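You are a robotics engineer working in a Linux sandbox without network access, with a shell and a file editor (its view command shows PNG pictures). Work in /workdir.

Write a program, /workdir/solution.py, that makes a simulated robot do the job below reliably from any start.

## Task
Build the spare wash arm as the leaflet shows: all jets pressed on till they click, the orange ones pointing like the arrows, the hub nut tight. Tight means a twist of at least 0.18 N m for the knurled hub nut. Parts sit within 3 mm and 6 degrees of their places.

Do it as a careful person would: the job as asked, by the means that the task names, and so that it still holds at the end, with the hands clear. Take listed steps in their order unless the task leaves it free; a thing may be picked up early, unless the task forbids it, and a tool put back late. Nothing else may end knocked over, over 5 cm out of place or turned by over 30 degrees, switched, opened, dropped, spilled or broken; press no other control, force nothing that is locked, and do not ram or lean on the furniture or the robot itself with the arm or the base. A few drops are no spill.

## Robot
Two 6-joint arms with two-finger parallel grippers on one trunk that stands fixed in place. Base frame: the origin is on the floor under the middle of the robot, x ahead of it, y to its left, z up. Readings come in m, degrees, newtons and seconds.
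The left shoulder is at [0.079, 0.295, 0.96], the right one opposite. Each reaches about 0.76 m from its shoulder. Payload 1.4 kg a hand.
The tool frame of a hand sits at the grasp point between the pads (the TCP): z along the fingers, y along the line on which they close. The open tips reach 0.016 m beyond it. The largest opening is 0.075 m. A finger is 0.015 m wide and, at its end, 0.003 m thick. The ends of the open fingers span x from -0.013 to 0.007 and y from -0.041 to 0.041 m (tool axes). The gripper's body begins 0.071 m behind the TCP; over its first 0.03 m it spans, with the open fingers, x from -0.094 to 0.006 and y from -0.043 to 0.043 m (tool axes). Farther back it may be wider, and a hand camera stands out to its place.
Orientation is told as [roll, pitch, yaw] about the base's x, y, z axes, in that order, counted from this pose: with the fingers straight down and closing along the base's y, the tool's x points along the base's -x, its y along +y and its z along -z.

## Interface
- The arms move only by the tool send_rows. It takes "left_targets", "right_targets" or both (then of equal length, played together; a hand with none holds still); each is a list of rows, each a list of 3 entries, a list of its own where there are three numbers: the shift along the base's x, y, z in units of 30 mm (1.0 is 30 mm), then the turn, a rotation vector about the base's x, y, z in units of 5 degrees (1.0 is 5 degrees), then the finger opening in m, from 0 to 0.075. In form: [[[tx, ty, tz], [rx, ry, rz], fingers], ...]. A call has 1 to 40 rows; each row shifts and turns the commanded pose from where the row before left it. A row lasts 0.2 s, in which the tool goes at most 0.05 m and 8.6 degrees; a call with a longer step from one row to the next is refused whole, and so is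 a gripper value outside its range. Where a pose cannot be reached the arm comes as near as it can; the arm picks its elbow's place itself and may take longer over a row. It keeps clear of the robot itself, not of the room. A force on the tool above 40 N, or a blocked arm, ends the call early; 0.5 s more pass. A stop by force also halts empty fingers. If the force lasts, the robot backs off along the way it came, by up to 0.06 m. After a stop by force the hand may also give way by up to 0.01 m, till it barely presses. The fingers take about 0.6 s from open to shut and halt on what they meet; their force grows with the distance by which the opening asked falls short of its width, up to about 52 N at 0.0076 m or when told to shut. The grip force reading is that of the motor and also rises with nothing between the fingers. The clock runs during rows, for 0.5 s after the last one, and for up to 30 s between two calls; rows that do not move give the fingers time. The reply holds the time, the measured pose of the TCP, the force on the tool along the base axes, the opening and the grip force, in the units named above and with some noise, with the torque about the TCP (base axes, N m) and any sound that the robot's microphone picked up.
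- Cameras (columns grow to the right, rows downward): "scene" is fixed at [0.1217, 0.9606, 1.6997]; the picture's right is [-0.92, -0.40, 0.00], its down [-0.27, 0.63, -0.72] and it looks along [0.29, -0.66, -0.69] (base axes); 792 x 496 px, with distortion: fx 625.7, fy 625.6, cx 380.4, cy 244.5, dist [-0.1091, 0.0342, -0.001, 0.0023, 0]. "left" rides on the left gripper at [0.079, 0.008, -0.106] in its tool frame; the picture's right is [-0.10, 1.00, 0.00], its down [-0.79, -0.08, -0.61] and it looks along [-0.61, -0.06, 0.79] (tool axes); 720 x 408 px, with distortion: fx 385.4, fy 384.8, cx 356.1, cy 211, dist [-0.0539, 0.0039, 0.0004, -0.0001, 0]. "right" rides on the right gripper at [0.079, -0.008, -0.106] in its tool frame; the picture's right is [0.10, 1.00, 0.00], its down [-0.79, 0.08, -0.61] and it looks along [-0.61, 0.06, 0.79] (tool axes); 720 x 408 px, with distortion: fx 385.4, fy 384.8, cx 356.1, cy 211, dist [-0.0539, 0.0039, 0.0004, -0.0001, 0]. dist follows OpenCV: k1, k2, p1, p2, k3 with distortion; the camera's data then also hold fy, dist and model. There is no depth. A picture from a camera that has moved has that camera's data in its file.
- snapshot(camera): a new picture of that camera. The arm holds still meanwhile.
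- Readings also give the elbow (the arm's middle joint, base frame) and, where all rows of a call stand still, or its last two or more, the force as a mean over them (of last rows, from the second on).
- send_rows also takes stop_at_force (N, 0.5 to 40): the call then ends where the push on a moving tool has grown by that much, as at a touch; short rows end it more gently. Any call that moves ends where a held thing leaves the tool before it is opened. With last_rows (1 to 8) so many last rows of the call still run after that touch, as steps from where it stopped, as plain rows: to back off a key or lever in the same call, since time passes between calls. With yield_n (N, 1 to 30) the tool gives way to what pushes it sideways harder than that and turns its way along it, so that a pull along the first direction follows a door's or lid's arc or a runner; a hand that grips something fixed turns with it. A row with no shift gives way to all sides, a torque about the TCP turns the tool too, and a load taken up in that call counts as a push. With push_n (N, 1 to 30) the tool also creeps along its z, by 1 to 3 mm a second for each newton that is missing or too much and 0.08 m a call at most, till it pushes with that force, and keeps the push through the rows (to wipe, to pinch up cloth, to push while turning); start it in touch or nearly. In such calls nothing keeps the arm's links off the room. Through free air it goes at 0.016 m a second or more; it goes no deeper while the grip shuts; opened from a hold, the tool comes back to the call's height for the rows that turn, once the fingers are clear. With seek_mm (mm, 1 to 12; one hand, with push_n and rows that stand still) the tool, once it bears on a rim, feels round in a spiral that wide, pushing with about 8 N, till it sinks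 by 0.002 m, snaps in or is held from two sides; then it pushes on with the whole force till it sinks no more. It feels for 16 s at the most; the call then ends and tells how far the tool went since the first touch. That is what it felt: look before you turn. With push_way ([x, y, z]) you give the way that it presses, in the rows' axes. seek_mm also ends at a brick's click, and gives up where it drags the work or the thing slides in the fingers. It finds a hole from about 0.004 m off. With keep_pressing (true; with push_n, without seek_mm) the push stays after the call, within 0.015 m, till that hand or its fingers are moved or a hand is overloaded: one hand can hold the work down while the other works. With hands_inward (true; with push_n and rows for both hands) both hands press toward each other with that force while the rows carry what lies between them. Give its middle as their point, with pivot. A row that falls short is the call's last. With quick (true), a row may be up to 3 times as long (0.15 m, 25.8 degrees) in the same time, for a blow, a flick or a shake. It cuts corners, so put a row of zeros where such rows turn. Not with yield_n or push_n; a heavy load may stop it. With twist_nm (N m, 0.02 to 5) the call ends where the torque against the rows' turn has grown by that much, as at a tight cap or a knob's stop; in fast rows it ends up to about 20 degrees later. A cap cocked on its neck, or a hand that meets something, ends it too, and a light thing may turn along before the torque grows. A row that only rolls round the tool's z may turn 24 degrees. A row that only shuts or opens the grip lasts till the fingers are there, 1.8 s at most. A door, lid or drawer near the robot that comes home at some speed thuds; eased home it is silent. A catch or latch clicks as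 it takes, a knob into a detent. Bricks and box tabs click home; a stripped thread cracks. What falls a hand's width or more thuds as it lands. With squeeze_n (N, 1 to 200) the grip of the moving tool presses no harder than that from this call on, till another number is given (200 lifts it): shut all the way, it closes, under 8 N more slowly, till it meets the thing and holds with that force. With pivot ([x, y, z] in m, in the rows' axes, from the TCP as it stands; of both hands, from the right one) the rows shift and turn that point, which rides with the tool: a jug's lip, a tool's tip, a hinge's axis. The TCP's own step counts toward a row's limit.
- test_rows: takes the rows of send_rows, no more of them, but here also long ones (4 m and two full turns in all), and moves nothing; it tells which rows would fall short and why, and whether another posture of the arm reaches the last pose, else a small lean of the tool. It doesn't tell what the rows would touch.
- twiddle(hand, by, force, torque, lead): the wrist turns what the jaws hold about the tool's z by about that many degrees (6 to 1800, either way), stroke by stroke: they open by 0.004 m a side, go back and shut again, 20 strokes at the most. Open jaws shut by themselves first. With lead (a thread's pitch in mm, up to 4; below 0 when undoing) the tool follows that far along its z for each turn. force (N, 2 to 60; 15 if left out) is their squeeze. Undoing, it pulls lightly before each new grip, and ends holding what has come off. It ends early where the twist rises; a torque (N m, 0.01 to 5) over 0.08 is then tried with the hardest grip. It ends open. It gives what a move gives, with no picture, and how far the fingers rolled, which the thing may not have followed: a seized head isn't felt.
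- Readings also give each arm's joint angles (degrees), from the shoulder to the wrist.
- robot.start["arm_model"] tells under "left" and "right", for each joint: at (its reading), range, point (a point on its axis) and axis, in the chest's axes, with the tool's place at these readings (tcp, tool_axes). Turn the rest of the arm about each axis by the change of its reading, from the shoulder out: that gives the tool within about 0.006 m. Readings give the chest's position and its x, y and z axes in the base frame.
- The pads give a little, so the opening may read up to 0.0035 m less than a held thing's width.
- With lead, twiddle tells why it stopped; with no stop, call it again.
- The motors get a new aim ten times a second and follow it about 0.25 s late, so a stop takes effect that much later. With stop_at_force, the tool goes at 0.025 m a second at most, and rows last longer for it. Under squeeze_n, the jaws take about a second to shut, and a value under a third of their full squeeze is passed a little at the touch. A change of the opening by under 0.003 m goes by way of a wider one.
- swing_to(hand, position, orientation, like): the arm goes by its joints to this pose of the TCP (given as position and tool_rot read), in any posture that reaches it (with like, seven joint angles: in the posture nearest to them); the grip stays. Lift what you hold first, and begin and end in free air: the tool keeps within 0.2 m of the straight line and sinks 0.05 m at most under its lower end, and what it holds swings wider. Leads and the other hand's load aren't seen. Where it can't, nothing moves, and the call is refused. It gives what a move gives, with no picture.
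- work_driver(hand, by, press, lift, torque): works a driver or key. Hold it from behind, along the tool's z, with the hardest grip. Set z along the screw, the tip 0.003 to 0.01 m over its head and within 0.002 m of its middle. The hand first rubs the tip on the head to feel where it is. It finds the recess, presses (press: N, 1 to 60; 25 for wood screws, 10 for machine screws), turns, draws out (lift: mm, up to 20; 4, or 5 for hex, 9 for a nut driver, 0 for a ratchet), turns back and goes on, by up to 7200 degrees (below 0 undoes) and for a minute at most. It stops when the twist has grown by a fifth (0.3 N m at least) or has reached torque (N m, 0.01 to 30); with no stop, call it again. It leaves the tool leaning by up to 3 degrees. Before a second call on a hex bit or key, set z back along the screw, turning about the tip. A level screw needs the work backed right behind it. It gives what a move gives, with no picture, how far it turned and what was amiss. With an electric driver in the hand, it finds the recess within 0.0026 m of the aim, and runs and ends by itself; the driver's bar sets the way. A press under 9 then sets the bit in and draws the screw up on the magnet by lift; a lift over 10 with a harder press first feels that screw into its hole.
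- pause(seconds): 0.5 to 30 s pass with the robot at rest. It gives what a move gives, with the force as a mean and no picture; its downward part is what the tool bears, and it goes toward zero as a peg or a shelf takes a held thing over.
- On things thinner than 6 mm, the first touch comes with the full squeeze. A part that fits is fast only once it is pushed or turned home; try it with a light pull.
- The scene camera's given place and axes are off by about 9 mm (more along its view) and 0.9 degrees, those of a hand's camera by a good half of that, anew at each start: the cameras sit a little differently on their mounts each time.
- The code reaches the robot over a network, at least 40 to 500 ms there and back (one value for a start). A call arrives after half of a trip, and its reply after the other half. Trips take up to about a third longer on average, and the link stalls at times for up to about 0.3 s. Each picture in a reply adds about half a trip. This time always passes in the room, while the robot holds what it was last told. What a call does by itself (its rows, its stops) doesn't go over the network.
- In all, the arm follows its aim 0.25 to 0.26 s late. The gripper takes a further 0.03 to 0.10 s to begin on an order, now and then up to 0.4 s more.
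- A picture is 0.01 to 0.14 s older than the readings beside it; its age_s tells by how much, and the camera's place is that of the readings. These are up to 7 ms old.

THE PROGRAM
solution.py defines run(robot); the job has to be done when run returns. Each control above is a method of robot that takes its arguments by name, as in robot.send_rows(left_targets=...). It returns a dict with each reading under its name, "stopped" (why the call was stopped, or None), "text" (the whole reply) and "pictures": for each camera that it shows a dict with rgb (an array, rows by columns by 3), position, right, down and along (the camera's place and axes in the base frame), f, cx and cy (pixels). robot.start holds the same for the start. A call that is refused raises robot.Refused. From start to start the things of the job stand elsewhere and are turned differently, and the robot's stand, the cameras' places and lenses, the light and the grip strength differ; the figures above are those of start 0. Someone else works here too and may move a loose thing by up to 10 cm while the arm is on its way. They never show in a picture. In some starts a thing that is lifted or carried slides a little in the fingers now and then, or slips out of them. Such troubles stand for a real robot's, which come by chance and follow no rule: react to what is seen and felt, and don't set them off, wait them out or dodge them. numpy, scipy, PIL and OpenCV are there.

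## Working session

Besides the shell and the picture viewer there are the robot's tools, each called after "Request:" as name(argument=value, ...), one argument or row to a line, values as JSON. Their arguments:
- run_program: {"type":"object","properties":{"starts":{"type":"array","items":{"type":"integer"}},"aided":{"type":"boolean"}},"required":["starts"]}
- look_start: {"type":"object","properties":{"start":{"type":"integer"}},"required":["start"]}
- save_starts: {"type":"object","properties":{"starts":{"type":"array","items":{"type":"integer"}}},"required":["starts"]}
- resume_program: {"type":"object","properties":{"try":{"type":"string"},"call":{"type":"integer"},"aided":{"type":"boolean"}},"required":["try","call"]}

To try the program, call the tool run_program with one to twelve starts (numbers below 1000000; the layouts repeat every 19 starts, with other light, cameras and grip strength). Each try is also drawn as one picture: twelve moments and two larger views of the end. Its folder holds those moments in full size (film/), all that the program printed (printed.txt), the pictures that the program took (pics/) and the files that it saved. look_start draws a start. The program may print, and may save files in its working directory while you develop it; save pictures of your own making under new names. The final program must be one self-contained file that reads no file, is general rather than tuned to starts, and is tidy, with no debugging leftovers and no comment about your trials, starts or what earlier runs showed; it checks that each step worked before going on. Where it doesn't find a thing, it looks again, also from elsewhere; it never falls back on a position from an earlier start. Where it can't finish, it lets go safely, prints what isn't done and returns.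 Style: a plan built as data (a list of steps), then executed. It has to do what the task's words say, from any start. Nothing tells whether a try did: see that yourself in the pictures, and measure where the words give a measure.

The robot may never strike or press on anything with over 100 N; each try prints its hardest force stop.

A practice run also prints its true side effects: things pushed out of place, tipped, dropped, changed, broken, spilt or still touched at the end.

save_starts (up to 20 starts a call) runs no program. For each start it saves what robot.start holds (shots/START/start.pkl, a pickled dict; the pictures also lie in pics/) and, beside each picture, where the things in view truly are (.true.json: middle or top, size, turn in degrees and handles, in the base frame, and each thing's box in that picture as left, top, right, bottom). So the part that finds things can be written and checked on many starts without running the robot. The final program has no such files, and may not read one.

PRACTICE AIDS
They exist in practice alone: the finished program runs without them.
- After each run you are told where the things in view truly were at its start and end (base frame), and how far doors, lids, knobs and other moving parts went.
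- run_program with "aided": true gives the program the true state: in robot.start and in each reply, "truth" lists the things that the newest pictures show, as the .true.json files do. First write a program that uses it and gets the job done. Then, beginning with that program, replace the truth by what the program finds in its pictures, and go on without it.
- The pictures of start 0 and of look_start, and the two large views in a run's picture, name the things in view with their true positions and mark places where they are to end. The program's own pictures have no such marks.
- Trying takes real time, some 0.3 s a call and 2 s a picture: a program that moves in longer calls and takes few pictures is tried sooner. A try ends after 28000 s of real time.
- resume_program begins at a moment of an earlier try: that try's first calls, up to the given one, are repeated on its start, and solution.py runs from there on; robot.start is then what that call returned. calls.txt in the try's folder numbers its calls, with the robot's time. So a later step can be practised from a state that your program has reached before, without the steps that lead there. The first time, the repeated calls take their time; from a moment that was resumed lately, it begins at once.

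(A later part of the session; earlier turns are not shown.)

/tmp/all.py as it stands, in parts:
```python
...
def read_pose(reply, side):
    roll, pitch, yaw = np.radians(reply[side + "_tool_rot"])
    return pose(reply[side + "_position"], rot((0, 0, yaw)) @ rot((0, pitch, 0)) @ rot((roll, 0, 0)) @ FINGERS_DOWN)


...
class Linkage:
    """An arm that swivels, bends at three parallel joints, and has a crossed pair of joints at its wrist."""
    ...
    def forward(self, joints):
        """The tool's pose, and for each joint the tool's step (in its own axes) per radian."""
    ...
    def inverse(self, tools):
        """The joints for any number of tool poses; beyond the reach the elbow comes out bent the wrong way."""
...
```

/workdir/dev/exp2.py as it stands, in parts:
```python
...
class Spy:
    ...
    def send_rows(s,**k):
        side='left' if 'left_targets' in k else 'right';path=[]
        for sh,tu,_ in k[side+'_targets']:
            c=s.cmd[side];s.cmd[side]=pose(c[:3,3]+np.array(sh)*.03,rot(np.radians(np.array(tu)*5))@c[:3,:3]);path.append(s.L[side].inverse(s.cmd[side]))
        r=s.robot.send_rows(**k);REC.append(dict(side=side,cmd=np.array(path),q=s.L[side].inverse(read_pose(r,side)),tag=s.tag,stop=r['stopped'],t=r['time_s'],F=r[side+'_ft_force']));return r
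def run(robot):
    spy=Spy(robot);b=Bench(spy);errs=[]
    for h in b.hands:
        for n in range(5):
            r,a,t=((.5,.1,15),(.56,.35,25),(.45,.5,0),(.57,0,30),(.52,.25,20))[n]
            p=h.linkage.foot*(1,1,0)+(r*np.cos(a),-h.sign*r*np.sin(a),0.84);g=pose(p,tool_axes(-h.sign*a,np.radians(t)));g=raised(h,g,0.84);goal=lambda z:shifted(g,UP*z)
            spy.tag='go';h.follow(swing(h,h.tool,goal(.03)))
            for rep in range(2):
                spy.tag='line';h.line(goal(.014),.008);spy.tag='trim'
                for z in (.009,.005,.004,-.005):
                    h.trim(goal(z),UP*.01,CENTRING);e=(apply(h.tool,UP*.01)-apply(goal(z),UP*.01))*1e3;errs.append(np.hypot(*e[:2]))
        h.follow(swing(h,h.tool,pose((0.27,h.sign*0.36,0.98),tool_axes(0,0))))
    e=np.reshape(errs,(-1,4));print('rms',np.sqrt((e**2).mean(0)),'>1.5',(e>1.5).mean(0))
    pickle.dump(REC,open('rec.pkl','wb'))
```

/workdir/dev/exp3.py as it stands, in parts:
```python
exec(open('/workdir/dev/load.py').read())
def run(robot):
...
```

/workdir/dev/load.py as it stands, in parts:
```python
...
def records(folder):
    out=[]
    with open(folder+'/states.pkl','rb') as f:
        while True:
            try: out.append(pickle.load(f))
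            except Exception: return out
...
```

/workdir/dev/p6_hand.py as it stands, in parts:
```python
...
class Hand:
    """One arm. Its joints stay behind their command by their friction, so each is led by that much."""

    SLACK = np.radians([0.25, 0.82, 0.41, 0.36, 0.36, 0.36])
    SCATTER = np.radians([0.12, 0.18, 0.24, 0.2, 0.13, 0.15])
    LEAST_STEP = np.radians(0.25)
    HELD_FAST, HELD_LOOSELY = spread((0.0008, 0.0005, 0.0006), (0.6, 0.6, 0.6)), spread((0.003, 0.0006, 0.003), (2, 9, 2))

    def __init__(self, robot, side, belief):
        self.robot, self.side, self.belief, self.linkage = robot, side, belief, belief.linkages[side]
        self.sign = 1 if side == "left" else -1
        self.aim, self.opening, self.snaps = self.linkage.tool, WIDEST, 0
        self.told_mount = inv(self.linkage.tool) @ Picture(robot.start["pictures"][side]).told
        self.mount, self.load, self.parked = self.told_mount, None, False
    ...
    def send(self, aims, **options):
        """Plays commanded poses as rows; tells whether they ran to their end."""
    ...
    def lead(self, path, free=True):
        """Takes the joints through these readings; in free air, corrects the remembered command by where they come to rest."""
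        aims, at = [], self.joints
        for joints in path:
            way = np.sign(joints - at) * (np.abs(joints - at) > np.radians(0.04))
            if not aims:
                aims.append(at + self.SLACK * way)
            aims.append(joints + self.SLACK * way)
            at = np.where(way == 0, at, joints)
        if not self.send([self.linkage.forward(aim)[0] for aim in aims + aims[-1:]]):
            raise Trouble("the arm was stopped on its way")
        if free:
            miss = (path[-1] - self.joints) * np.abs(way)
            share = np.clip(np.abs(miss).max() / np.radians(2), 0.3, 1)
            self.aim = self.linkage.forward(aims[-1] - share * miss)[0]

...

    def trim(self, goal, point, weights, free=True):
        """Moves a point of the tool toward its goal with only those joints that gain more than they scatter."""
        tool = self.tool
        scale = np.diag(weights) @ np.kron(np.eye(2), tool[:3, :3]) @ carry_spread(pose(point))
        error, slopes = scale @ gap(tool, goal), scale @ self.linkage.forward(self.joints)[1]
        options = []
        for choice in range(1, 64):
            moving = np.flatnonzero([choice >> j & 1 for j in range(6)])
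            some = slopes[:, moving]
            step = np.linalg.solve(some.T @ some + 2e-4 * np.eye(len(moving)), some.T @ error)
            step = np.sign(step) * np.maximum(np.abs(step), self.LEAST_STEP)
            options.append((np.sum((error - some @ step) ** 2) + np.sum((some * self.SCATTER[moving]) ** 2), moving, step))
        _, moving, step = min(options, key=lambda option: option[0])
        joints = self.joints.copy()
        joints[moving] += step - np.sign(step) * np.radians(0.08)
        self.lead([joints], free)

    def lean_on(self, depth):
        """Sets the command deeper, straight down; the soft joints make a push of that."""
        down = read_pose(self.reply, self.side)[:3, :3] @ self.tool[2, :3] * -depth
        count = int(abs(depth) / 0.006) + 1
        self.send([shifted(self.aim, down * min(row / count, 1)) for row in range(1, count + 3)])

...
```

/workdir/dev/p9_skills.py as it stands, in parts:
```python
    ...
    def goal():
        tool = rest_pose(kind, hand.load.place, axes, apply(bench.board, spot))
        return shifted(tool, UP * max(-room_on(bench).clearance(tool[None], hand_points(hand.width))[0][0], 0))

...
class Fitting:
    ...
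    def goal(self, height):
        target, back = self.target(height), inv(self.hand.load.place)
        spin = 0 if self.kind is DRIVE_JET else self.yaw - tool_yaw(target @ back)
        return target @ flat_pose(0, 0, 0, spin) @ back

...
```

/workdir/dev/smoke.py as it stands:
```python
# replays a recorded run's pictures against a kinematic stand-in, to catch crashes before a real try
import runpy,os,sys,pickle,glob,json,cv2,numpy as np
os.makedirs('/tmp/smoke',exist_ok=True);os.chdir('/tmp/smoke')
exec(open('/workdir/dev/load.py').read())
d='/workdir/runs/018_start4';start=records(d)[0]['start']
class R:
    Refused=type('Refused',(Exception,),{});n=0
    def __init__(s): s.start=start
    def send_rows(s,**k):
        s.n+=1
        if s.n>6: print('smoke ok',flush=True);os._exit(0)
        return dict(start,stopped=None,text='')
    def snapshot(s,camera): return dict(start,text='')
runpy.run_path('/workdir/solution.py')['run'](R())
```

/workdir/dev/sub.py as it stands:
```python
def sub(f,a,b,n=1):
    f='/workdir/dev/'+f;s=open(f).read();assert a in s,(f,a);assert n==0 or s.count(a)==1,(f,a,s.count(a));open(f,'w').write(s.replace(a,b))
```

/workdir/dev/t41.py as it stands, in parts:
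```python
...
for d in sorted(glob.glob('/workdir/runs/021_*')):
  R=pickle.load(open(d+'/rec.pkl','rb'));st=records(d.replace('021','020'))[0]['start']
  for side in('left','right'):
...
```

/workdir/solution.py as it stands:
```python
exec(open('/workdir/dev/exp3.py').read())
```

```bash
cat /workdir/runs/024_start54/log.txt
```

```text
pitch
   [ 0.13 -0.25  0.22] [0. 0. 0.] tau [0.09 0.1  0.07] cart [0.6 1.2] -0.3
   [ 0.26 -0.51  0.45] [0. 0. 0.] tau [0.63 0.45 0.14] cart [0.6 1.2] -0.4
   [ 0.39 -0.77  0.67] [0. 0. 0.] tau [-0.28 -0.24 -0.11] cart [0.6 1.2] -0.5
   [ 0.52 -1.02  0.9 ] [ 0.1 -0.7  0.9] tau [-0.11  0.15  0.24] cart [0.2 4.1] -0.4
   [ 0.66 -1.28  1.13] [ 0.1 -0.7  0.9] tau [-0.11 -0.28 -0.26] cart [0.1 4.1] -0.5
   [ 0.79 -1.54  1.35] [ 0.1 -0.7  0.9] tau [0.09 0.26 0.24] cart [0.2 4.1] -0.6
   [ 0.93 -1.81  1.58] [ 0.2 -1.2  1.3] tau [0.12 0.59 0.61] cart [0.3 4.9] -0.6
   [ 1.06 -2.07  1.81] [ 0.2 -1.3  1.3] tau [0.06 0.38 0.41] cart [0.4 4.9] -0.7
   [ 1.2  -2.34  2.04] [ 0.3 -1.3  1.3] tau [0.72 0.96 0.67] cart [0.4 5. ] -0.8
   [ 1.34 -2.6   2.27] [ 0.3 -1.3  1.3] tau [0.11 0.65 0.68] cart [0.5 5. ] -0.9
   [ 1.47 -2.87  2.5 ] [ 0.3 -1.3  1.3] tau [0.45 0.64 0.43] cart [0.6 5. ] -1.0
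   [ 1.61 -3.14  2.73] [ 1.1 -2.9  2.8] tau [-0.18  0.44  0.61] cart [0.1 4.6] -0.4
   [ 1.75 -3.42  2.96] [ 1.1 -2.9  2.8] tau [0.38 0.8  0.69] cart [0.2 4.6] -0.5
   [ 1.89 -3.69  3.2 ] [ 1.4 -3.3  3. ] tau [0.16 0.6  0.6 ] cart [0.5 4.4] -0.5
   [ 2.04 -3.96  3.43] [ 1.4 -3.3  3. ] tau [0.15 0.47 0.45] cart [0.5 4.5] -0.6
   [ 2.18 -4.24  3.66] [ 1.4 -3.3  3. ] tau [0.5  0.81 0.63] cart [0.6 4.5] -0.7
   [ 2.32 -4.52  3.9 ] [ 1.4 -3.4  3. ] tau [0.15 0.54 0.52] cart [0.7 4.5] -0.8
   [ 2.47 -4.8   4.14] [ 1.4 -3.4  3. ] tau [0.41 0.73 0.58] cart [0.7 4.5] -0.9
   [ 2.61 -5.09  4.37] [ 1.4 -3.4  3. ] tau [0.14 0.57 0.57] cart [0.8 4.5] -1.1
   [ 2.76 -5.37  4.61] [ 2.  -4.7  4.1] tau [0.25 0.46 0.4 ] cart [1.2 5. ] -0.8
   [ 2.61 -5.09  4.37] [ 2.  -4.7  4.1] tau [0.48 0.62 0.43] cart [1.  4.6] -0.7
   [ 2.47 -4.8   4.14] [ 2.1 -4.7  4.1] tau [0.27 0.64 0.57] cart [1.1 4.6] -0.6
   [ 2.32 -4.52  3.9 ] [ 2.1 -4.7  4.1] tau [0.97 1.15 0.78] cart [1.1 4.6] -0.5
   [ 2.18 -4.24  3.66] [ 2.1 -4.8  4.1] tau [0.16 0.42 0.41] cart [1.2 4.6] -0.4
   [ 2.04 -3.96  3.43] [ 2.1 -4.8  4.1] tau [0.18 0.34 0.28] cart [1.2 4.6] -0.3
   [ 1.89 -3.69  3.2 ] [ 2.2 -3.4  3. ] tau [-0.26 -0.41 -0.31] cart [-0.3 -2.3] 0.2
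   [ 1.75 -3.42  2.96] [ 2.2 -3.4  3. ] tau [-0.22 -0.23 -0.12] cart [-0.3 -2.3] 0.3
   [ 1.61 -3.14  2.73] [ 2.2 -3.4  3. ] tau [-0.6  -0.67 -0.42] cart [-0.4 -2.3] 0.4
   [ 1.47 -2.87  2.5 ] [ 2.2 -3.4  3. ] tau [-0.29 -0.42 -0.3 ] cart [-0.4 -2.3] 0.5
   [ 1.34 -2.6   2.27] [ 2.1 -3.4  3. ] tau [-0.21 -0.27 -0.18] cart [-0.5 -2.3] 0.6
   [ 1.2  -2.34  2.04] [ 2.1 -2.3  2.4] tau [-0.45 -0.71 -0.54] cart [-2.4 -6.5] 1.0
   [ 1.06 -2.07  1.81] [ 2.1 -2.3  2.4] tau [-0.16 -0.65 -0.65] cart [-2.4 -6.6] 1.1
   [ 0.93 -1.81  1.58] [ 2.  -2.3  2.3] tau [-0.06 -0.14 -0.13] cart [-2.5 -6.6] 1.2
   [ 0.79 -1.54  1.35] [ 2.  -2.3  2.3] tau [-0.13 -0.08 -0.01] cart [-2.4 -6.5] 1.3
   [ 0.66 -1.28  1.13] [ 1.8 -1.3  1.4] tau [-0.42 -0.61 -0.44] cart [-2.5 -8.9] 1.2
   [ 0.52 -1.02  0.9 ] [ 1.8 -1.2  1.4] tau [ 0.22 -0.1  -0.23] cart [-2.5 -8.8] 1.3
   [ 0.39 -0.77  0.67] [ 1.8 -1.2  1.4] tau [ 0.04 -0.32 -0.39] cart [-2.5 -8.8] 1.4
   [ 0.26 -0.51  0.45] [ 1.7 -1.2  1.4] tau [ 0.18 -0.25 -0.39] cart [-2.5 -8.7] 1.5
   [ 0.13 -0.25  0.22] [ 1.7 -1.1  1.2] tau [-0.22 -0.62 -0.56] cart [-1.8 -8.5] 1.4
   [0. 0. 0.] [ 1.3 -0.6  0.8] tau [ 0.   -0.53 -0.6 ] cart [-2.  -8.1] 1.4
x
   [ 0.09 -0.17  0.08] [ 1.3 -0.5  0.8] tau [-0.07 -0.44 -0.44] cart [-2.4 -8.2] 1.4
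   [ 0.19 -0.34  0.15] [ 1.3 -0.5  0.8] tau [ 0.06 -0.29 -0.35] cart [-2.7 -8.1] 1.3
   [ 0.28 -0.52  0.23] [ 1.3 -0.5  0.8] tau [-0.82 -0.84 -0.48] cart [-3.  -8.1] 1.3
   [ 0.38 -0.69  0.31] [ 1.3 -0.4  0.7] tau [0.02 0.14 0.15] cart [-3.4 -8.1] 1.3
   [ 0.47 -0.86  0.39] [ 1.3 -0.5  0.7] tau [1.1  0.9  0.39] cart [-3.8 -7.8] 1.3
   [ 0.57 -1.04  0.47] [ 1.3 -0.5  0.7] tau [0.44 0.39 0.2 ] cart [-4.  -7.7] 1.3
   [ 0.67 -1.21  0.55] [ 1.2 -0.5  0.7] tau [0.51 0.35 0.09] cart [-4.2 -7.5] 1.3
   [ 0.76 -1.39  0.63] [ 1.2 -0.7  0.7] tau [0.16 0.16 0.08] cart [-3.5 -6.3] 1.1
   [ 0.86 -1.57  0.71] [ 1.2 -0.8  0.7] tau [0.2  0.29 0.22] cart [-3.2 -5.5] 0.9
   [ 0.96 -1.74  0.79] [ 1.2 -0.8  0.7] tau [0.12 0.38 0.35] cart [-3.4 -5.4] 0.8
   [ 1.06 -1.92  0.87] [ 1.2 -1.3  0.7] tau [0.1  0.48 0.46] cart [-2. -3.] 0.5
   [ 1.15 -2.1   0.95] [ 1.2 -1.3  0.7] tau [0.18 0.56 0.51] cart [-2.2 -2.9] 0.4
   [ 1.25 -2.28  1.03] [ 1.2 -2.   1. ] tau [0.35 0.57 0.44] cart [0.1 1. ] -0.1
   [ 1.35 -2.46  1.11] [ 1.2 -2.1  1. ] tau [0.69 0.9  0.64] cart [-0.1  1. ] -0.1
   [ 1.45 -2.64  1.19] [ 1.2 -2.1  1. ] tau [-0.14  0.17  0.28] cart [-0.4  1.1] -0.2
   [ 1.55 -2.83  1.28] [ 1.2 -2.1  1. ] tau [0.46 0.54 0.35] cart [-0.6  1.1] -0.2
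   [ 1.65 -3.01  1.36] [ 1.2 -2.5  1.2] tau [0.86 1.   0.64] cart [0.  3.2] -0.4
   [ 1.75 -3.19  1.44] [ 1.2 -2.5  1.2] tau [-0.17  0.22  0.35] cart [-0.2  3.3] -0.4
   [ 1.85 -3.38  1.53] [ 1.2 -2.7  1.3] tau [0.32 0.58 0.48] cart [-0.4  4.1] -0.4
   [ 1.95 -3.56  1.61] [ 1.3 -3.4  1.6] tau [0.09 0.5  0.53] cart [0.9 5.9] -0.6
   [ 1.85 -3.38  1.53] [ 1.4 -3.5  1.7] tau [-0.28  0.01  0.18] cart [1.3 6. ] -0.6
   [ 1.75 -3.19  1.44] [ 1.4 -3.1  1.7] tau [-0.27 -0.29 -0.19] cart [-0.2  3.6] -0.2
   [ 1.65 -3.01  1.36] [ 1.4 -3.   1.6] tau [0.35 0.27 0.09] cart [0.  3.4] -0.2
   [ 1.55 -2.83  1.28] [ 1.4 -3.   1.6] tau [-0.55 -0.07  0.24] cart [0.3 3.4] -0.2
   [ 1.45 -2.64  1.19] [ 1.4 -3.1  1.7] tau [-0.21 -0.16 -0.06] cart [0.7 3.5] -0.2
   [ 1.35 -2.46  1.11] [ 1.4 -3.1  1.7] tau [ 0.17 -0.01 -0.11] cart [1.  3.4] -0.2
   [ 1.25 -2.28  1.03] [ 1.5 -2.8  1.6] tau [-0.35 -0.37 -0.2 ] cart [0.3 1.8] 0.0
   [ 1.15 -2.1   0.95] [ 1.5 -2.8  1.6] tau [-0.44 -0.34 -0.13] cart [0.5 1.7] 0.1
   [ 1.06 -1.92  0.87] [ 1.5 -2.2  1.4] tau [-0.45 -0.55 -0.37] cart [-1.2 -1.5] 0.5
   [ 0.96 -1.74  0.79] [ 1.5 -2.2  1.4] tau [-0.47 -0.54 -0.35] cart [-0.9 -1.5] 0.5
   [ 0.86 -1.57  0.71] [ 1.5 -2.2  1.4] tau [-0.08 -0.22 -0.21] cart [-0.6 -1.5] 0.5
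   [ 0.76 -1.39  0.63] [ 1.5 -1.7  1.2] tau [-0.1  -0.37 -0.37] cart [-1.3 -3.7] 0.8
   [ 0.67 -1.21  0.55] [ 1.5 -1.7  1.2] tau [ 0.1   0.01 -0.03] cart [-1.  -3.7] 0.8
   [ 0.57 -1.04  0.47] [ 1.5 -1.7  1.2] tau [-0.01 -0.44 -0.5 ] cart [-0.8 -3.7] 0.8
   [ 0.47 -0.86  0.39] [ 1.5 -1.7  1.2] tau [-0.25 -0.7  -0.65] cart [-0.5 -3.7] 0.8
   [ 0.38 -0.69  0.31] [ 1.5 -1.4  1. ] tau [-0.41 -0.7  -0.55] cart [-1.3 -5.2] 0.9
   [ 0.28 -0.52  0.23] [ 1.5 -1.3  1. ] tau [-0.51 -0.92 -0.76] cart [-1.  -5.2] 0.9
   [ 0.19 -0.34  0.15] [ 1.5 -1.3  1. ] tau [-0.41 -0.53 -0.35] cart [-0.7 -5.2] 0.9
   [ 0.09 -0.17  0.08] [ 1.4 -0.9  0.9] tau [-0.21 -0.62 -0.56] cart [-1.5 -7. ] 1.2
   [0. 0. 0.] [ 1.4 -0.9  0.9] tau [-0.3  -0.77 -0.71] cart [-1.3 -7. ] 1.2
```

```bash
cd /workdir/dev; python - <<'E'
from sub import sub
sub('p6_hand.py','''        if not self.send([self.linkage.forward(aim)[0] for aim in aims + aims[-1:]]):
''','''        last_roll = self.LAST_ROLL * (way[5] or 1)
        if not self.send([self.linkage.forward(aim)[0] for aim in aims[:-1] + [aims[-1] - last_roll, aims[-1], aims[-1]]]):
''')
sub('p6_hand.py','SLACK = np.radians([0.25, 0.82, 0.41, 0.36, 0.36, 0.36])','SLACK = np.radians([0.25, 1.0, 0.35, 0.25, 0.28, 0.36])\n    LAST_ROLL = np.radians([0, 0, 0, 0, 0, 1.5])  # the arm ignores a very small last step of its command, so moves end on this one')
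sub('exp2.py',"q=s.L[side].inverse(read_pose(r,side)),","q=s.L[side].inverse(read_pose(r,side)),j=np.radians(r[side+'_joint angles'])[[0,1,3,4,5,6]],")
E
echo "exec(open('/workdir/dev/exp2.py').read())" > ../solution.py; python smoke.py
```

```text
smoke ok
```

Request:
run_program(
  starts=[20,21,54],
  aided=true,
)

```text
start 20: the program ran to its end; ended at 205 s after 112 calls; force stops 0; side effects: none; picture: runs/025_start20/film.png
truly, at the start (base frame, m): drive jet middle [0.386, 0.209, 0.756], turned -176.0 degrees; slip ring middle [0.369, 0.07, 0.752], turned 112.0 degrees; bearing collar middle [0.491, 0.108, 0.754], turned -83.0 degrees; hub seal middle [0.449, -0.325, 0.752], turned 162.0 degrees; round jet middle [0.534, 0.242, 0.749], turned -177.0 degrees; round jet middle [0.505, -0.097, 0.756], turned -102.0 degrees; round jet middle [0.564, -0.328, 0.756], turned 115.0 degrees; round jet middle [0.473, -0.162, 0.756], turned 88.0 degrees; drive jet middle [0.536, -0.385, 0.748], turned -149.0 degrees; knurled hub nut middle [0.36, -0.321, 0.756], turned 44.0 degrees; green work board middle [0.53, -0.05, 0.744], turned -90.0 degrees; spare wash arm middle [0.565, -0.05, 0.778], turned -90.0 degrees
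truly, at the end (base frame, m): drive jet middle [0.386, 0.209, 0.756], turned -176.0 degrees; slip ring middle [0.369, 0.07, 0.752], turned 112.0 degrees; bearing collar middle [0.491, 0.108, 0.754], turned -83.0 degrees; hub seal middle [0.449, -0.325, 0.752], turned 162.0 degrees; round jet middle [0.534, 0.242, 0.749], turned -177.0 degrees; round jet middle [0.505, -0.097, 0.756], turned -102.0 degrees; round jet middle [0.564, -0.328, 0.756], turned 115.0 degrees; round jet middle [0.473, -0.162, 0.756], turned 88.0 degrees; drive jet middle [0.536, -0.385, 0.748], turned -149.0 degrees; knurled hub nut middle [0.36, -0.321, 0.756], turned 44.0 degrees
rms [1.37 1.14 1.06 1.22] >1.5 [0.15 0.3  0.1  0.25]

start 21: the program ran to its end; ended at 196 s after 112 calls; force stops 0; side effects: none; picture: runs/025_start21/film.png
truly, at the start (base frame, m): drive jet middle [0.413, 0.227, 0.756], turned 71.0 degrees; slip ring middle [0.467, 0.116, 0.752], turned 89.0 degrees; bearing collar middle [0.527, 0.288, 0.752], turned -36.0 degrees; hub seal middle [0.444, 0.042, 0.752], turned -93.0 degrees; round jet middle [0.461, 0.266, 0.756], turned -100.0 degrees; round jet middle [0.388, 0.031, 0.751], turned -50.0 degrees; round jet middle [0.416, -0.331, 0.748], turned -54.0 degrees; round jet middle [0.423, -0.231, 0.756], turned -164.0 degrees; drive jet middle [0.515, -0.122, 0.756], turned 122.0 degrees; knurled hub nut middle [0.526, 0.061, 0.756], turned 1.0 degrees; green work board middle [0.58, 0.0, 0.744], turned -90.0 degrees; spare wash arm middle [0.615, 0.0, 0.778], turned -90.0 degrees
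truly, at the end (base frame, m): drive jet middle [0.413, 0.227, 0.756], turned 71.0 degrees; slip ring middle [0.467, 0.116, 0.752], turned 89.0 degrees; bearing collar middle [0.559, 0.328, 0.746], turned -52.0 degrees; hub seal middle [0.444, 0.042, 0.752], turned -93.0 degrees; round jet middle [0.461, 0.266, 0.756], turned -100.0 degrees; round jet middle [0.388, 0.031, 0.751], turned -50.0 degrees; round jet middle [0.416, -0.331, 0.748], turned -54.0 degrees; round jet middle [0.423, -0.231, 0.756], turned -164.0 degrees; drive jet middle [0.515, -0.122, 0.756], turned 122.0 degrees; knurled hub nut middle [0.526, 0.061, 0.756], turned 1.0 degrees
rms [1.27 1.38 1.21 1.71] >1.5 [0.2  0.3  0.15 0.45]

start 54: the program ran to its end; ended at 214 s after 112 calls; force stops 0; side effects: none; picture: runs/025_start54/film.png
truly, at the start (base frame, m): drive jet middle [0.636, 0.241, 0.756], turned -133.0 degrees; slip ring middle [0.541, 0.352, 0.744], turned 159.0 degrees; bearing collar middle [0.473, 0.069, 0.754], turned -9.0 degrees; hub seal middle [0.511, 0.184, 0.752], turned 127.0 degrees; round jet middle [0.476, 0.132, 0.756], turned 84.0 degrees; round jet middle [0.589, 0.298, 0.748], turned -60.0 degrees; round jet middle [0.555, 0.057, 0.756], turned -148.0 degrees; round jet middle [0.457, 0.005, 0.756], turned -52.0 degrees; drive jet middle [0.466, -0.194, 0.756], turned 86.0 degrees; knurled hub nut middle [0.589, -0.286, 0.754], turned 165.0 degrees; green work board middle [0.63, 0.0, 0.744], turned -90.0 degrees
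truly, at the end (base frame, m): drive jet middle [0.636, 0.241, 0.756], turned -133.0 degrees; slip ring middle [0.541, 0.352, 0.744], turned 159.0 degrees; bearing collar middle [0.473, 0.069, 0.754], turned -9.0 degrees; hub seal middle [0.511, 0.184, 0.752], turned 127.0 degrees; round jet middle [0.476, 0.132, 0.756], turned 84.0 degrees; round jet middle [0.589, 0.298, 0.748], turned -60.0 degrees; round jet middle [0.555, 0.057, 0.756], turned -148.0 degrees; round jet middle [0.457, 0.005, 0.756], turned -52.0 degrees; drive jet middle [0.466, -0.194, 0.756], turned 86.0 degrees; knurled hub nut middle [0.589, -0.286, 0.754], turned 165.0 degrees
rms [1.   1.08 1.08 1.29] >1.5 [0.15 0.3  0.15 0.2 ]
```

```bash
cd /workdir/dev; sed -i 's/021_\*/025_*/' t39.py; python t39.py; cat ../runs/025*/printed.txt ../runs/021_start{20,21,54}/printed.txt
```

```text
start20 l 0.09 b-0.12±0.07 r0.04 | 0.87 b0.00±0.12 r0.24 | 0.36 b0.01±0.20 r0.33 | 0.08 b0.08±0.12 r0.26 | 0.30 b-0.06±0.07 r0.06
start20 r 0.59 b0.15±0.35 r0.07 | 0.95 b-0.13±0.07 r0.17 | 0.15 b-0.17±0.29 r0.31 | 0.12 b-0.01±0.14 r0.20 | 0.23 b0.04±0.06 r0.07
start21 l 0.17 b-0.02±0.10 r0.05 | 0.94 b-0.19±0.15 r0.19 | 0.04 b0.18±0.23 r0.32 | 0.12 b-0.16±0.11 r0.26 | 0.59 b0.33±0.16 r0.05
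start21 r 0.18 b-0.00±0.07 r0.07 | 0.87 b-0.26±0.09 r0.21 | 0.17 b0.28±0.18 r0.25 | 0.25 b-0.05±0.05 r0.27 | 0.29 b-0.07±0.08 r0.06
start54 l 0.26 b-0.10±0.20 r0.06 | 0.92 b-0.12±0.06 r0.19 | 0.16 b-0.03±0.17 r0.29 | 0.15 b0.03±0.04 r0.24 | 0.30 b-0.09±0.05 r0.06
start54 r 0.58 b0.17±0.38 r0.06 | 0.92 b-0.05±0.07 r0.20 | 0.13 b-0.16±0.24 r0.23 | 0.15 b0.04±0.09 r0.20 | 0.15 b-0.04±0.10 r0.07
[[ 1.   -0.01  0.04 -0.    0.39]
 [-0.01  1.   -0.47  0.45 -0.08]
 [ 0.04 -0.47  1.   -0.7   0.05]
 [-0.    0.45 -0.7   1.   -0.03]
 [ 0.39 -0.08  0.05 -0.03  1.  ]]
lag [np.float64(-0.07), np.float64(-0.01), np.float64(0.05), np.float64(-0.04), np.float64(-0.16)]
rms [1.37 1.14 1.06 1.22] >1.5 [0.15 0.3  0.1  0.25]
rms [1.27 1.38 1.21 1.71] >1.5 [0.2  0.3  0.15 0.45]
rms [1.   1.08 1.08 1.29] >1.5 [0.15 0.3  0.15 0.2 ]
rms [1.3  1.06 1.26 1.5 ] >1.5 [0.25 0.15 0.2  0.25]
rms [1.15 1.35 1.14 1.81] >1.5 [0.25 0.3  0.25 0.25]
rms [1.51 1.28 1.06 1.59] >1.5 [0.3  0.2  0.15 0.25]
```

```bash
cd /workdir/runs; n=$(grep -n "did not go on" 020_start20/log.txt | head -1 | cut -d: -f1); sed -n "$((n-85)),$((n))p" 020_start20/log.txt | cut -c1-170
```

```text
round jet flat 0.96 [ 464.03 -163.58  750.63] h-1
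hub seal flat 0.83 [ 437.91 -326.12  750.7 ] h-1
round jet flat 0.98 [ 553.18 -330.27  750.66] h-1
drive jet flat 0.83 [ 527.2  -391.59  742.63] h120
hub nut leaning 0.81 [ 352.85 -320.44  755.77] h-157
bring the pegs within reach [26 calls 55s cpu 20]
press on round jet 1 [26 calls 55s cpu 20]
    ends 29 round jet lying 0.81 [528.43 248.57 752.1 ] h-87 -> round jet lying 0.93 [529.91 232.37 752.23] h93
  pick 29 left round jet lying 0.93 [529.91 232.37 752.23] h93 cost 6.8 y93 t-30 -> y-10 t35 [525.76 207.62 750.78]
    width 0.0178
  pick 45 left round jet flat 0.96 [516.95 208.73 749.39] h0 cost 1.6 y-10 t20 -> y-20 t20 False
    width 0.0172
         54 ['go'] [-0.49  0.54 37.51 -0.22 -0.19 80.96] F [-6.4  2.6  0. ]
      look 55 [-1.19  1.15 36.75 -0.04 -0.1  80.84] true ['[-119.0 2.0 61] y177 T0']
         56 ['line'] [-0.94  0.59 22.37 -0.   -0.15 80.87] F [ 2.6 -0.6  0.3]
      look 57 [-1.12  0.62 21.95  0.02 -0.17 80.84] true ['[-119.0 1.0 46] y177 T0']
         58 ['trim'] [ 1.28  1.41 20.19 -0.41 -0.81 82.03] F [0.8 1.1 0.6]
         59 ['trim'] [-0.35 -1.11 14.54 -0.62 -0.03 81.97] F [-1.3  0.4  0.1]
      look 60 [-0.19 -0.59 14.36 -0.65 -0.   81.9 ] true ['[-118.0 0.0 39] y178 T1']
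    lined 60 [-0.19 -0.59 14.36 -0.65 -0.   81.9 ] inhand [-0.12  0.2   0.01  0.01 -0.    0.  ]
         61 ['trim'] [ 1.03  2.16  7.01 -0.45 -0.44 82.1 ] F [-5.   2.1  1. ]
         62 ['lean_on'] [ 1.38  2.29  7.3  -0.46 -0.6  82.03] F [-2.2  1.1  2.7]
         63 ['lean_on'] [ 1.47  2.49  6.82 -0.47 -0.58 82.04] F [-2.   1.9  3.3]
         64 ['lean_on'] [ 1.65  3.01  6.42 -0.41 -0.68 82.13] F [-1.9  0.6  4.5]
         65 ['line'] [-1.13 -1.96 19.18 -0.37  0.72 80.74] F [ 2.7 -1.3  0. ]
      look 66 [-1.57 -2.52 17.05 -0.42  0.98 80.65] true ['[-119.0 -2.0 41] y176 T1']
         67 ['trim'] [-0.19 -1.05 17.59 -0.42  0.52 80.79] F [-4.6  2.3 -0.2]
         68 ['trim'] [-0.05 -0.63 13.31 -0.47  0.72 80.66] F [-1.3  0.3 -0.4]
      look 69 [ 0.02  0.1  14.08 -0.42  0.72 80.63] true ['[-118.0 1.0 39] y176 T1']
    lined 69 [ 0.02  0.1  14.08 -0.42  0.72 80.63] inhand [-0.13  0.18 -0.01  0.02  0.01 -0.  ]
         70 ['trim'] [ 1.18  2.17  7.35 -0.36  0.41 80.81] F [ 0.  -0.3  0.7]
         71 ['lean_on'] [ 1.48  2.76  7.02 -0.31  0.32 80.77] F [0.9 0.3 4.1]
         72 ['lean_on'] [ 1.7   3.39  6.61 -0.2   0.12 80.84] F [0.8 0.  5.8]
         73 ['lean_on'] [ 2.29  4.05  6.43 -0.22 -0.01 80.74] F [ 0.6 -0.5  7. ]
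         74 ['line'] [-0.48 -1.79 18.26 -0.41  0.42 80.86] F [ 2.2 -1.4 -0.1]
      look 75 [-0.82 -2.02 18.   -0.39  0.51 80.95] true ['[-119.0 -2.0 42] y177 T1']
         76 ['trim'] [ 0.87  1.76 21.4   0.02 -0.3  80.76] F [-2.5  0.9  0.1]
         77 ['trim'] [ 1.58  2.36 18.79 -0.07 -0.46 81.05] F [-0.5  0.7  0.8]
      look 78 [ 1.41  2.76 19.25 -0.01 -0.46 81.03] true ['[-117.0 2.0 44] y177 T0']
         79 ['trim'] [ 1.28  1.76 12.44 -0.29 -0.02 81.  ] F [-1.7  0.4 -0.3]
         80 ['trim'] [ 0.43  0.29 15.63 -0.4   0.46 80.62] F [ 2.4 -1.1  0.5]
    lined 80 [ 0.43  0.29 15.63 -0.4   0.46 80.62] inhand [-0.17  0.24  0.1   0.02 -0.02  0.  ]
         81 ['trim'] [ 1.96  3.13  7.2  -0.3   0.11 80.62] F [-1.4  0.8  0.6]
         82 ['lean_on'] [ 2.12  3.49  6.89 -0.25  0.   80.61] F [-4.9  1.4  4. ]
         83 ['lean_on'] [ 2.18  3.6   6.74 -0.25  0.01 80.61] F [-1.9  1.2  3.7]
         84 ['lean_on'] [ 2.64  4.8   6.5  -0.09 -0.29 80.62] F [-0.8 -0.5  5. ]
         85 ['line'] [ 0.78  0.72 20.73 -0.09 -0.11 80.81] F [0.6 0.2 0.5]
      look 86 [ 0.55  0.87 21.03 -0.1  -0.06 80.87] true ['[-117.0 3.0 45] y177 T0']
         87 ['trim'] [ 1.22  1.84 20.07 -0.06 -0.29 80.8 ] F [-0.3 -0.1  0.8]
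         88 ['trim'] [ 1.09  1.32 15.92 -0.22 -0.01 80.81] F [-0.5 -0.6  0.7]
      look 89 [ 1.15  1.93 16.43 -0.13 -0.13 80.84] true ['[-116.0 4.0 41] y177 T0']
         90 ['trim'] [ 0.96  1.8  13.3  -0.21  0.13 80.87] F [-1.6 -0.4  0. ]
         91 ['trim'] [ 1.01  1.89 14.59 -0.23  0.15 80.84] F [ 0.5 -0.1  0.3]
         92 ['trim'] [ 1.94  3.22 12.38 -0.24  0.01 80.83] F [-2.   1.6  0.2]
         93 ['trim'] [ 0.73  0.88 11.66 -0.51  0.75 80.69] F [-1.6  0.3 -0.1]
         94 ['trim'] [ 0.86  1.17 12.76 -0.51  0.75 80.57] F [-2.6  1.1 -0.7]
    lined 94 [ 0.86  1.17 12.76 -0.51  0.75 80.57] inhand [-0.17  0.23  0.1   0.01 -0.04 -0.  ]
         95 ['trim'] [ 1.83  3.31  7.18 -0.44  0.61 80.59] F [-3.2  1.   2.9]
         96 ['lean_on'] [ 2.17  4.17  7.01 -0.33  0.41 80.6 ] F [ 0.7 -0.2  5.2]
         97 ['lean_on'] [ 2.38  4.64  6.75 -0.27  0.31 80.59] F [ 0.  -0.4  6.5]
         98 ['lean_on'] [ 2.55  5.26  5.76 -0.15  0.11 80.62] F [ 0.5 -0.1  6.4]
         99 ['line'] [ 1.97  1.24 19.29  0.05 -0.25 80.8 ] F [ 3.5  0.1 -0.2]
      look 100 [ 1.51  1.07 19.21  0.08 -0.16 80.89] true ['[-117.0 3.0 44] y177 T0']
         101 ['trim'] [ 1.38  2.22 18.28  0.41 -0.27 80.17] F [-3.1  0.7  0.1]
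         102 ['trim'] [ 1.98  3.42 12.72  0.37 -0.23 80.14] F [ 1.2 -0.3  1.4]
      look 103 [ 1.93  3.67 12.6   0.35 -0.15 80.1 ] true ['[-117.0 5.0 37] y176 T0']
         104 ['trim'] [ 1.44  1.92 12.56  0.12  0.14 80.1 ] F [-0.8  0.3 -0.4]
         105 ['trim'] [ 0.48  0.87 12.33  0.11  0.5  79.81] F [-3.9  0.8 -0.1]
    lined 105 [ 0.48  0.87 12.33  0.11  0.5  79.81] inhand [-0.16  0.2   0.04  0.   -0.02 -0.  ]
         106 ['trim'] [ 2.43  4.26 11.33  0.35 -0.24 79.85] F [-1.2 -0.7  1.1]
         107 ['lean_on'] [ 2.68  4.83  6.96  0.36 -0.27 79.88] F [-0.3  0.1  3.2]
         108 ['lean_on'] [ 2.86  5.29  6.77  0.41 -0.36 79.89] F [0.8 0.4 4.8]
         109 ['lean_on'] [ 3.15  6.    6.35  0.51 -0.55 79.89] F [1.  0.4 5.3]
         110 ['line'] [ 0.36  0.06 17.19 -0.04 -0.2  80.83] F [ 2.8 -1.1 -0.8]
      look 111 [ 0.71  0.03 17.41  0.01 -0.2  80.85] true ['[-115.0 0.0 42] y176 T0']
         112 ['trim'] [ 0.77  0.77 16.33  0.24 -0.34 80.3 ] F [-2.2  1.4 -0.6]
         113 ['trim'] [ 1.14  1.5  14.87  0.3  -0.47 80.26] F [-2.6  1.   0.9]
      look 114 [ 1.09  1.59 14.94  0.28 -0.41 80.2 ] true ['[-115.0 1.0 39] y176 T0']
         115 ['trim'] [ 1.61  3.16 13.48  0.43 -0.61 80.22] F [-0.4 -0.4  0.3]
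         116 ['trim'] [ 0.33  0.4  14.24  0.09  0.13 80.24] F [-2.1  2.1  0.2]
    lined 116 [ 0.33  0.4  14.24  0.09  0.13 80.24] inhand [-0.18  0.2   0.08  0.01 -0.03 -0.  ]
         117 ['trim'] [ 2.15  3.44  7.15  0.2  -0.38 80.35] F [-1.7  2.   0.7]
         118 ['lean_on'] [ 3.16  5.31  6.94  0.4  -0.88 80.32] F [0.4 0.  0.5]
         119 ['lean_on'] [ 3.26  5.58  6.72  0.4  -0.88 80.35] F [-0.6  0.1  3.4]
         120 ['lean_on'] [ 3.63  6.44  6.36  0.51 -1.09 80.32] F [-0.7  0.2  5.6]
  TROUBLE 120 the round jet did not go on
```

```bash
cd /workdir/dev; cat > t42.py <<'E'
exec(open('/workdir/dev/load.py').read())
from scipy.optimize import least_squares
rows=[]
for d in sorted(glob.glob('/workdir/runs/025_*')):
  R=pickle.load(open(d+'/rec.pkl','rb'));st=records(d.replace('025','020'))[0]['start']
  for side in('left','right'):
    L=Linkage(st,side);S=[r for r in R if r['side']==side]
    for a,b in zip(S,S[1:]):
        if d.endswith('54') and side=='right':
            T,J=L.forward(b['j']);F=(J.T@np.r_[T[:3,:3].T@b['F'],0,0,0])
            print(b['tag'][:4].ljust(4),len(b['cmd']),'dcmd',np.degrees(b['cmd'][-1]-a['cmd'][-1])[1:4],'u',np.degrees(b['cmd'][-1]-a['j'])[1:4],'dq',np.degrees(b['j']-a['j'])[1:4],'err',np.degrees(b['cmd'][-1]-b['j'])[1:4])
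E
python t42.py
```

```text
line 6 dcmd [ 0.34  3.51 -3.21] u [ 1.45  2.46 -3.04] dq [ 0.6  2.5 -3.1] err [ 0.85 -0.04  0.06]
trim 4 dcmd [-0.85 -0.32  0.21] u [-0.01 -0.37  0.27] dq [-0.1  0.2 -0.3] err [ 0.09 -0.57  0.57]
trim 4 dcmd [ 1.51  0.44 -1.02] u [ 1.61 -0.13 -0.46] dq [ 0.8  0.1 -0.3] err [ 0.81 -0.23 -0.16]
trim 4 dcmd [-0.88 -0.04  0.32] u [-0.08 -0.27  0.17] dq [ 0.  -0.1  0.1] err [-0.08 -0.17  0.07]
trim 4 dcmd [ 2.08 -0.   -0.9 ] u [ 2.   -0.17 -0.84] dq [ 1.2 -0.2 -0.7] err [ 0.8   0.03 -0.14]
line 7 dcmd [-4.04 -0.85  1.88] u [-3.24 -0.83  1.75] dq [-2.3 -0.2  1.2] err [-0.94 -0.63  0.55]
trim 4 dcmd [ 2.34  0.4  -0.3 ] u [ 1.4  -0.23  0.24] dq [ 0.5  0.1 -0.1] err [ 0.9  -0.33  0.34]
trim 4 dcmd [ 0.7   0.14 -0.74] u [ 1.61 -0.19 -0.4 ] dq [ 0.8 -0.2 -0.2] err [ 0.81  0.01 -0.2 ]
trim 4 dcmd [-0.89 -0.22  0.27] u [-0.08 -0.21  0.07] dq [ 0.  -0.2  0.1] err [-0.08 -0.01 -0.03]
trim 4 dcmd [ 2.13 -0.04 -0.64] u [ 2.05 -0.04 -0.67] dq [ 1.2 -0.1 -0.4] err [ 0.85  0.06 -0.27]
go   9 dcmd [  4.4  -14.72  -1.42] u [  5.25 -14.67  -1.69] dq [  4.  -13.3  -2. ] err [ 1.25 -1.37  0.31]
line 6 dcmd [-0.09  4.43 -3.63] u [ 1.16  3.07 -3.33] dq [ 0.   4.  -3.7] err [ 1.16 -0.93  0.37]
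trim 4 dcmd [ 0.08  0.15 -0.69] u [ 1.25 -0.78 -0.32] dq [ 0.2 -0.2 -0.4] err [ 1.05 -0.58  0.08]
trim 4 dcmd [ 0.36 -0.14  0.28] u [ 1.41 -0.72  0.36] dq [0.3 0.  0. ] err [ 1.11 -0.72  0.36]
trim 4 dcmd [ 0.35 -0.07 -0.39] u [ 1.46 -0.78 -0.03] dq [ 0.5 -0.3 -0.2] err [ 0.96 -0.48  0.17]
trim 4 dcmd [ 1.02 -0.07 -0.4 ] u [ 1.98 -0.55 -0.23] dq [ 1.3 -0.4 -0.1] err [ 0.68 -0.15 -0.13]
line 7 dcmd [-3.77 -1.2   1.96] u [-3.09 -1.35  1.83] dq [-1.8 -1.   1.6] err [-1.29 -0.35  0.23]
trim 4 dcmd [ 2.78 -0.05 -0.05] u [ 1.49 -0.4   0.18] dq [ 0.4 -0.3  0.1] err [ 1.09 -0.1   0.08]
trim 4 dcmd [ 0.48  0.08 -0.13] u [ 1.57 -0.03 -0.05] dq [0.6 0.1 0.1] err [ 0.97 -0.13 -0.15]
trim 4 dcmd [ 0.11 -0.08  0.11] u [ 1.08 -0.2  -0.04] dq [ 0.6 -0.5  0.2] err [ 0.48  0.3  -0.24]
trim 4 dcmd [ 1.26 -0.58 -0.39] u [ 1.74 -0.28 -0.63] dq [ 1.  -0.3 -0.2] err [ 0.74  0.02 -0.43]
go   9 dcmd [-6.31  0.31 28.51] u [-5.57  0.33 28.08] dq [-4.6  0.7 27.7] err [-0.97 -0.37  0.38]
line 7 dcmd [ 1.94  3.84 -4.26] u [ 0.96  3.47 -3.88] dq [ 0.1  3.7 -3.9] err [ 0.86 -0.23  0.02]
trim 4 dcmd [ 0.55 -0.33 -0.22] u [ 1.41 -0.56 -0.2 ] dq [ 0.6 -0.3  0.1] err [ 0.81 -0.26 -0.3 ]
trim 4 dcmd [ 0.61 -0.09 -0.2 ] u [ 1.42 -0.35 -0.5 ] dq [ 0.7  0.  -0.5] err [ 0.72 -0.35  0.  ]
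trim 4 dcmd [ 0.25 -0.15  0.2 ] u [ 0.98 -0.5   0.21] dq [0. 0. 0.] err [ 0.98 -0.5   0.21]
trim 4 dcmd [ 1.11 -0.07 -0.63] u [ 2.09 -0.56 -0.42] dq [ 1.  -0.2 -0.3] err [ 1.09 -0.36 -0.12]
line 6 dcmd [-4.44  0.59  1.32] u [-3.35  0.23  1.2 ] dq [-2.5  0.2  1.1] err [-0.85  0.03  0.1 ]
trim 4 dcmd [ 2.76 -0.56 -0.56] u [ 1.9  -0.53 -0.47] dq [ 1.1 -0.2 -0.4] err [ 0.8  -0.33 -0.07]
trim 4 dcmd [ 0.54 -0.25  0.24] u [ 1.35 -0.57  0.17] dq [ 0.6 -0.4  0. ] err [ 0.75 -0.17  0.17]
trim 4 dcmd [ 0.46 -0.41  0.04] u [ 1.2  -0.58  0.21] dq [ 0.3 -0.4  0.1] err [ 0.9  -0.18  0.11]
trim 4 dcmd [ 0.98 -0.22 -0.09] u [ 1.89 -0.4   0.02] dq [ 0.6  0.2 -0.2] err [ 1.29 -0.6   0.22]
go   14 dcmd [ -7.44   5.21 -31.51] u [ -6.15   4.61 -31.28] dq [ -5.    4.  -30.8] err [-1.15  0.61 -0.48]
line 7 dcmd [ 2.49  2.9  -3.27] u [ 1.34  3.52 -3.75] dq [ 0.6  3.3 -3.6] err [ 0.74  0.22 -0.15]
trim 4 dcmd [ 0.3  -0.18 -0.04] u [ 1.04  0.03 -0.19] dq [ 0.2 -0.1  0. ] err [ 0.84  0.13 -0.19]
trim 4 dcmd [ 0.54 -0.03 -0.43] u [ 1.38  0.1  -0.62] dq [ 0.8 -0.4  0. ] err [ 0.58  0.5  -0.62]
trim 4 dcmd [-0.81 -0.39  0.39] u [-0.24  0.1  -0.23] dq [ 0.  -0.1  0. ] err [-0.24  0.2  -0.23]
trim 4 dcmd [ 2.09 -0.14 -0.54] u [ 1.86  0.06 -0.77] dq [ 1.2 -0.1 -0.4] err [ 0.66  0.16 -0.37]
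line 7 dcmd [-4.25  0.62  1.25] u [-3.59  0.78  0.88] dq [-2.7  0.8  0.8] err [-0.89 -0.02  0.08]
trim 4 dcmd [ 2.3   0.09 -1.18] u [ 1.41  0.07 -1.1 ] dq [ 0.3  0.2 -1.1] err [ 1.11 -0.13  0.  ]
trim 4 dcmd [ 0.51  0.26 -0.15] u [ 1.62  0.13 -0.14] dq [ 0.6  0.  -0.1] err [ 1.02  0.13 -0.04]
trim 4 dcmd [ 0.06  0.08 -0.04] u [ 1.08  0.21 -0.08] dq [ 0.2  0.1 -0.1] err [0.88 0.11 0.02]
trim 4 dcmd [ 1.05 -0.02 -0.74] u [ 1.92  0.09 -0.73] dq [ 1.1  0.  -0.2] err [ 0.82  0.09 -0.53]
go   9 dcmd [-7.08 -1.   15.49] u [-6.26 -0.91 14.97] dq [-4.8 -1.2 14.8] err [-1.46  0.29  0.17]
line 6 dcmd [ 1.13  4.07 -3.93] u [-0.33  4.36 -3.76] dq [-0.3  4.2 -3.8] err [-0.03  0.16  0.04]
trim 4 dcmd [ 1.28 -0.25  0.11] u [ 1.24 -0.09  0.15] dq [ 0.4 -0.2  0.3] err [ 0.84  0.11 -0.15]
trim 4 dcmd [ 0.58  0.29 -0.82] u [ 1.43  0.4  -0.97] dq [ 0.4  0.3 -0.9] err [ 1.03  0.1  -0.07]
trim 4 dcmd [ 0.24 -0.09  0.2 ] u [1.27 0.01 0.13] dq [ 0.5 -0.1  0.2] err [ 0.77  0.11 -0.07]
trim 4 dcmd [ 1.    0.03 -0.73] u [ 1.77  0.14 -0.8 ] dq [ 1.1  0.  -0.5] err [ 0.67  0.14 -0.3 ]
line 7 dcmd [-4.09 -0.74  1.77] u [-3.41 -0.6   1.47] dq [-2.  -1.   1.8] err [-1.41  0.4  -0.33]
trim 4 dcmd [ 2.53 -0.07  0.11] u [ 1.12  0.33 -0.22] dq [0.4 0.  0. ] err [ 0.72  0.33 -0.22]
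trim 4 dcmd [ 0.79 -0.05 -0.6 ] u [ 1.51  0.29 -0.82] dq [ 0.9  0.  -0.8] err [ 0.61  0.29 -0.02]
trim 4 dcmd [ 0.2   0.21 -0.12] u [ 0.81  0.5  -0.14] dq [0.4 0.  0.2] err [ 0.41  0.5  -0.34]
trim 4 dcmd [ 0.78  0.03 -0.54] u [ 1.19  0.53 -0.88] dq [ 0.6  0.3 -0.6] err [ 0.59  0.23 -0.28]
trim 17 dcmd [-58.49  49.6   26.99] u [-57.91  49.83  26.71] dq [-57.2  49.3  26.2] err [-0.71  0.53  0.51]
```

```bash
cd /workdir/dev; cp p6_hand.py /tmp/p6_old.py; python - <<'E'
from sub import sub
sub('p6_hand.py','''        last_roll = self.LAST_ROLL * (way[5] or 1)
        if not self.send([self.linkage.forward(aim)[0] for aim in aims[:-1] + [aims[-1] - last_roll, aims[-1], aims[-1]]]):
''','''        if not self.send([self.linkage.forward(aim)[0] for aim in aims + aims[-1:]]):
''')
sub('p6_hand.py','''
    LAST_ROLL = np.radians([0, 0, 0, 0, 0, 1.5])  # the arm ignores a very small last step of its command, so moves end on this one''','')
s=open('p6_hand.py').read();a=s.index('    def trim(');b=s.index('    def lean_on')
s=s[:a]+'''    def trim(self, goal, point, free=True):
        """Brings a point of the tool to its goal by a small step.

        The three bending joints end true only if all of them move, so the tool nods about that point as far as this takes.
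        """
        tool, twists = self.belief.tool(self.side)[0], self.linkage.forward(self.joints)[1]
        axis = twists[3:, 1]
        step, nod = np.linalg.solve(twists, np.c_[gap(tool, goal), np.r_[np.cross(point, axis), axis]]).T
        nods = np.radians(np.linspace(-1.5, 1.5, 61))
        steps = step + np.outer(nods, nod)
        cost = np.abs(nods) + 5 * np.maximum(self.LEAST_STEP - np.abs(steps[:, 1:4]), 0).sum(axis=1)
        self.lead([self.joints + steps[np.argmin(cost)]], free)

'''+s[b:]
s=s.replace('LEAST_STEP = np.radians(0.25)','LEAST_STEP = np.radians(0.6)').replace('np.radians(2), 0.3, 1)','np.radians(2), 0.5, 1)').replace('[0.25, 1.0, 0.35, 0.25, 0.28, 0.36]','[0.2, 0.95, 0.3, 0.22, 0.26, 0.3]')
open('p6_hand.py','w').write(s)
sub('exp2.py',"h.trim(goal(z),UP*.01,CENTRING);","h.trim(goal(z),UP*.01);")
sub('exp2.py',"errs.append(np.hypot(*e[:2]))","errs.append(np.hypot(*e[:2]));E3.append([*rot((0,0,h.sign*a))@e,np.degrees(np.linalg.norm(gap(h.tool,goal(z))[3:]))])")
sub('exp2.py',"errs=[]","errs=[];E3=[]")
sub('exp2.py',"(e>1.5).mean(0))","(e>1.5).mean(0),'rad tan z deg',np.sqrt((np.array(E3)**2).mean(0)))")
E
python smoke.py
```

```text
smoke ok
```

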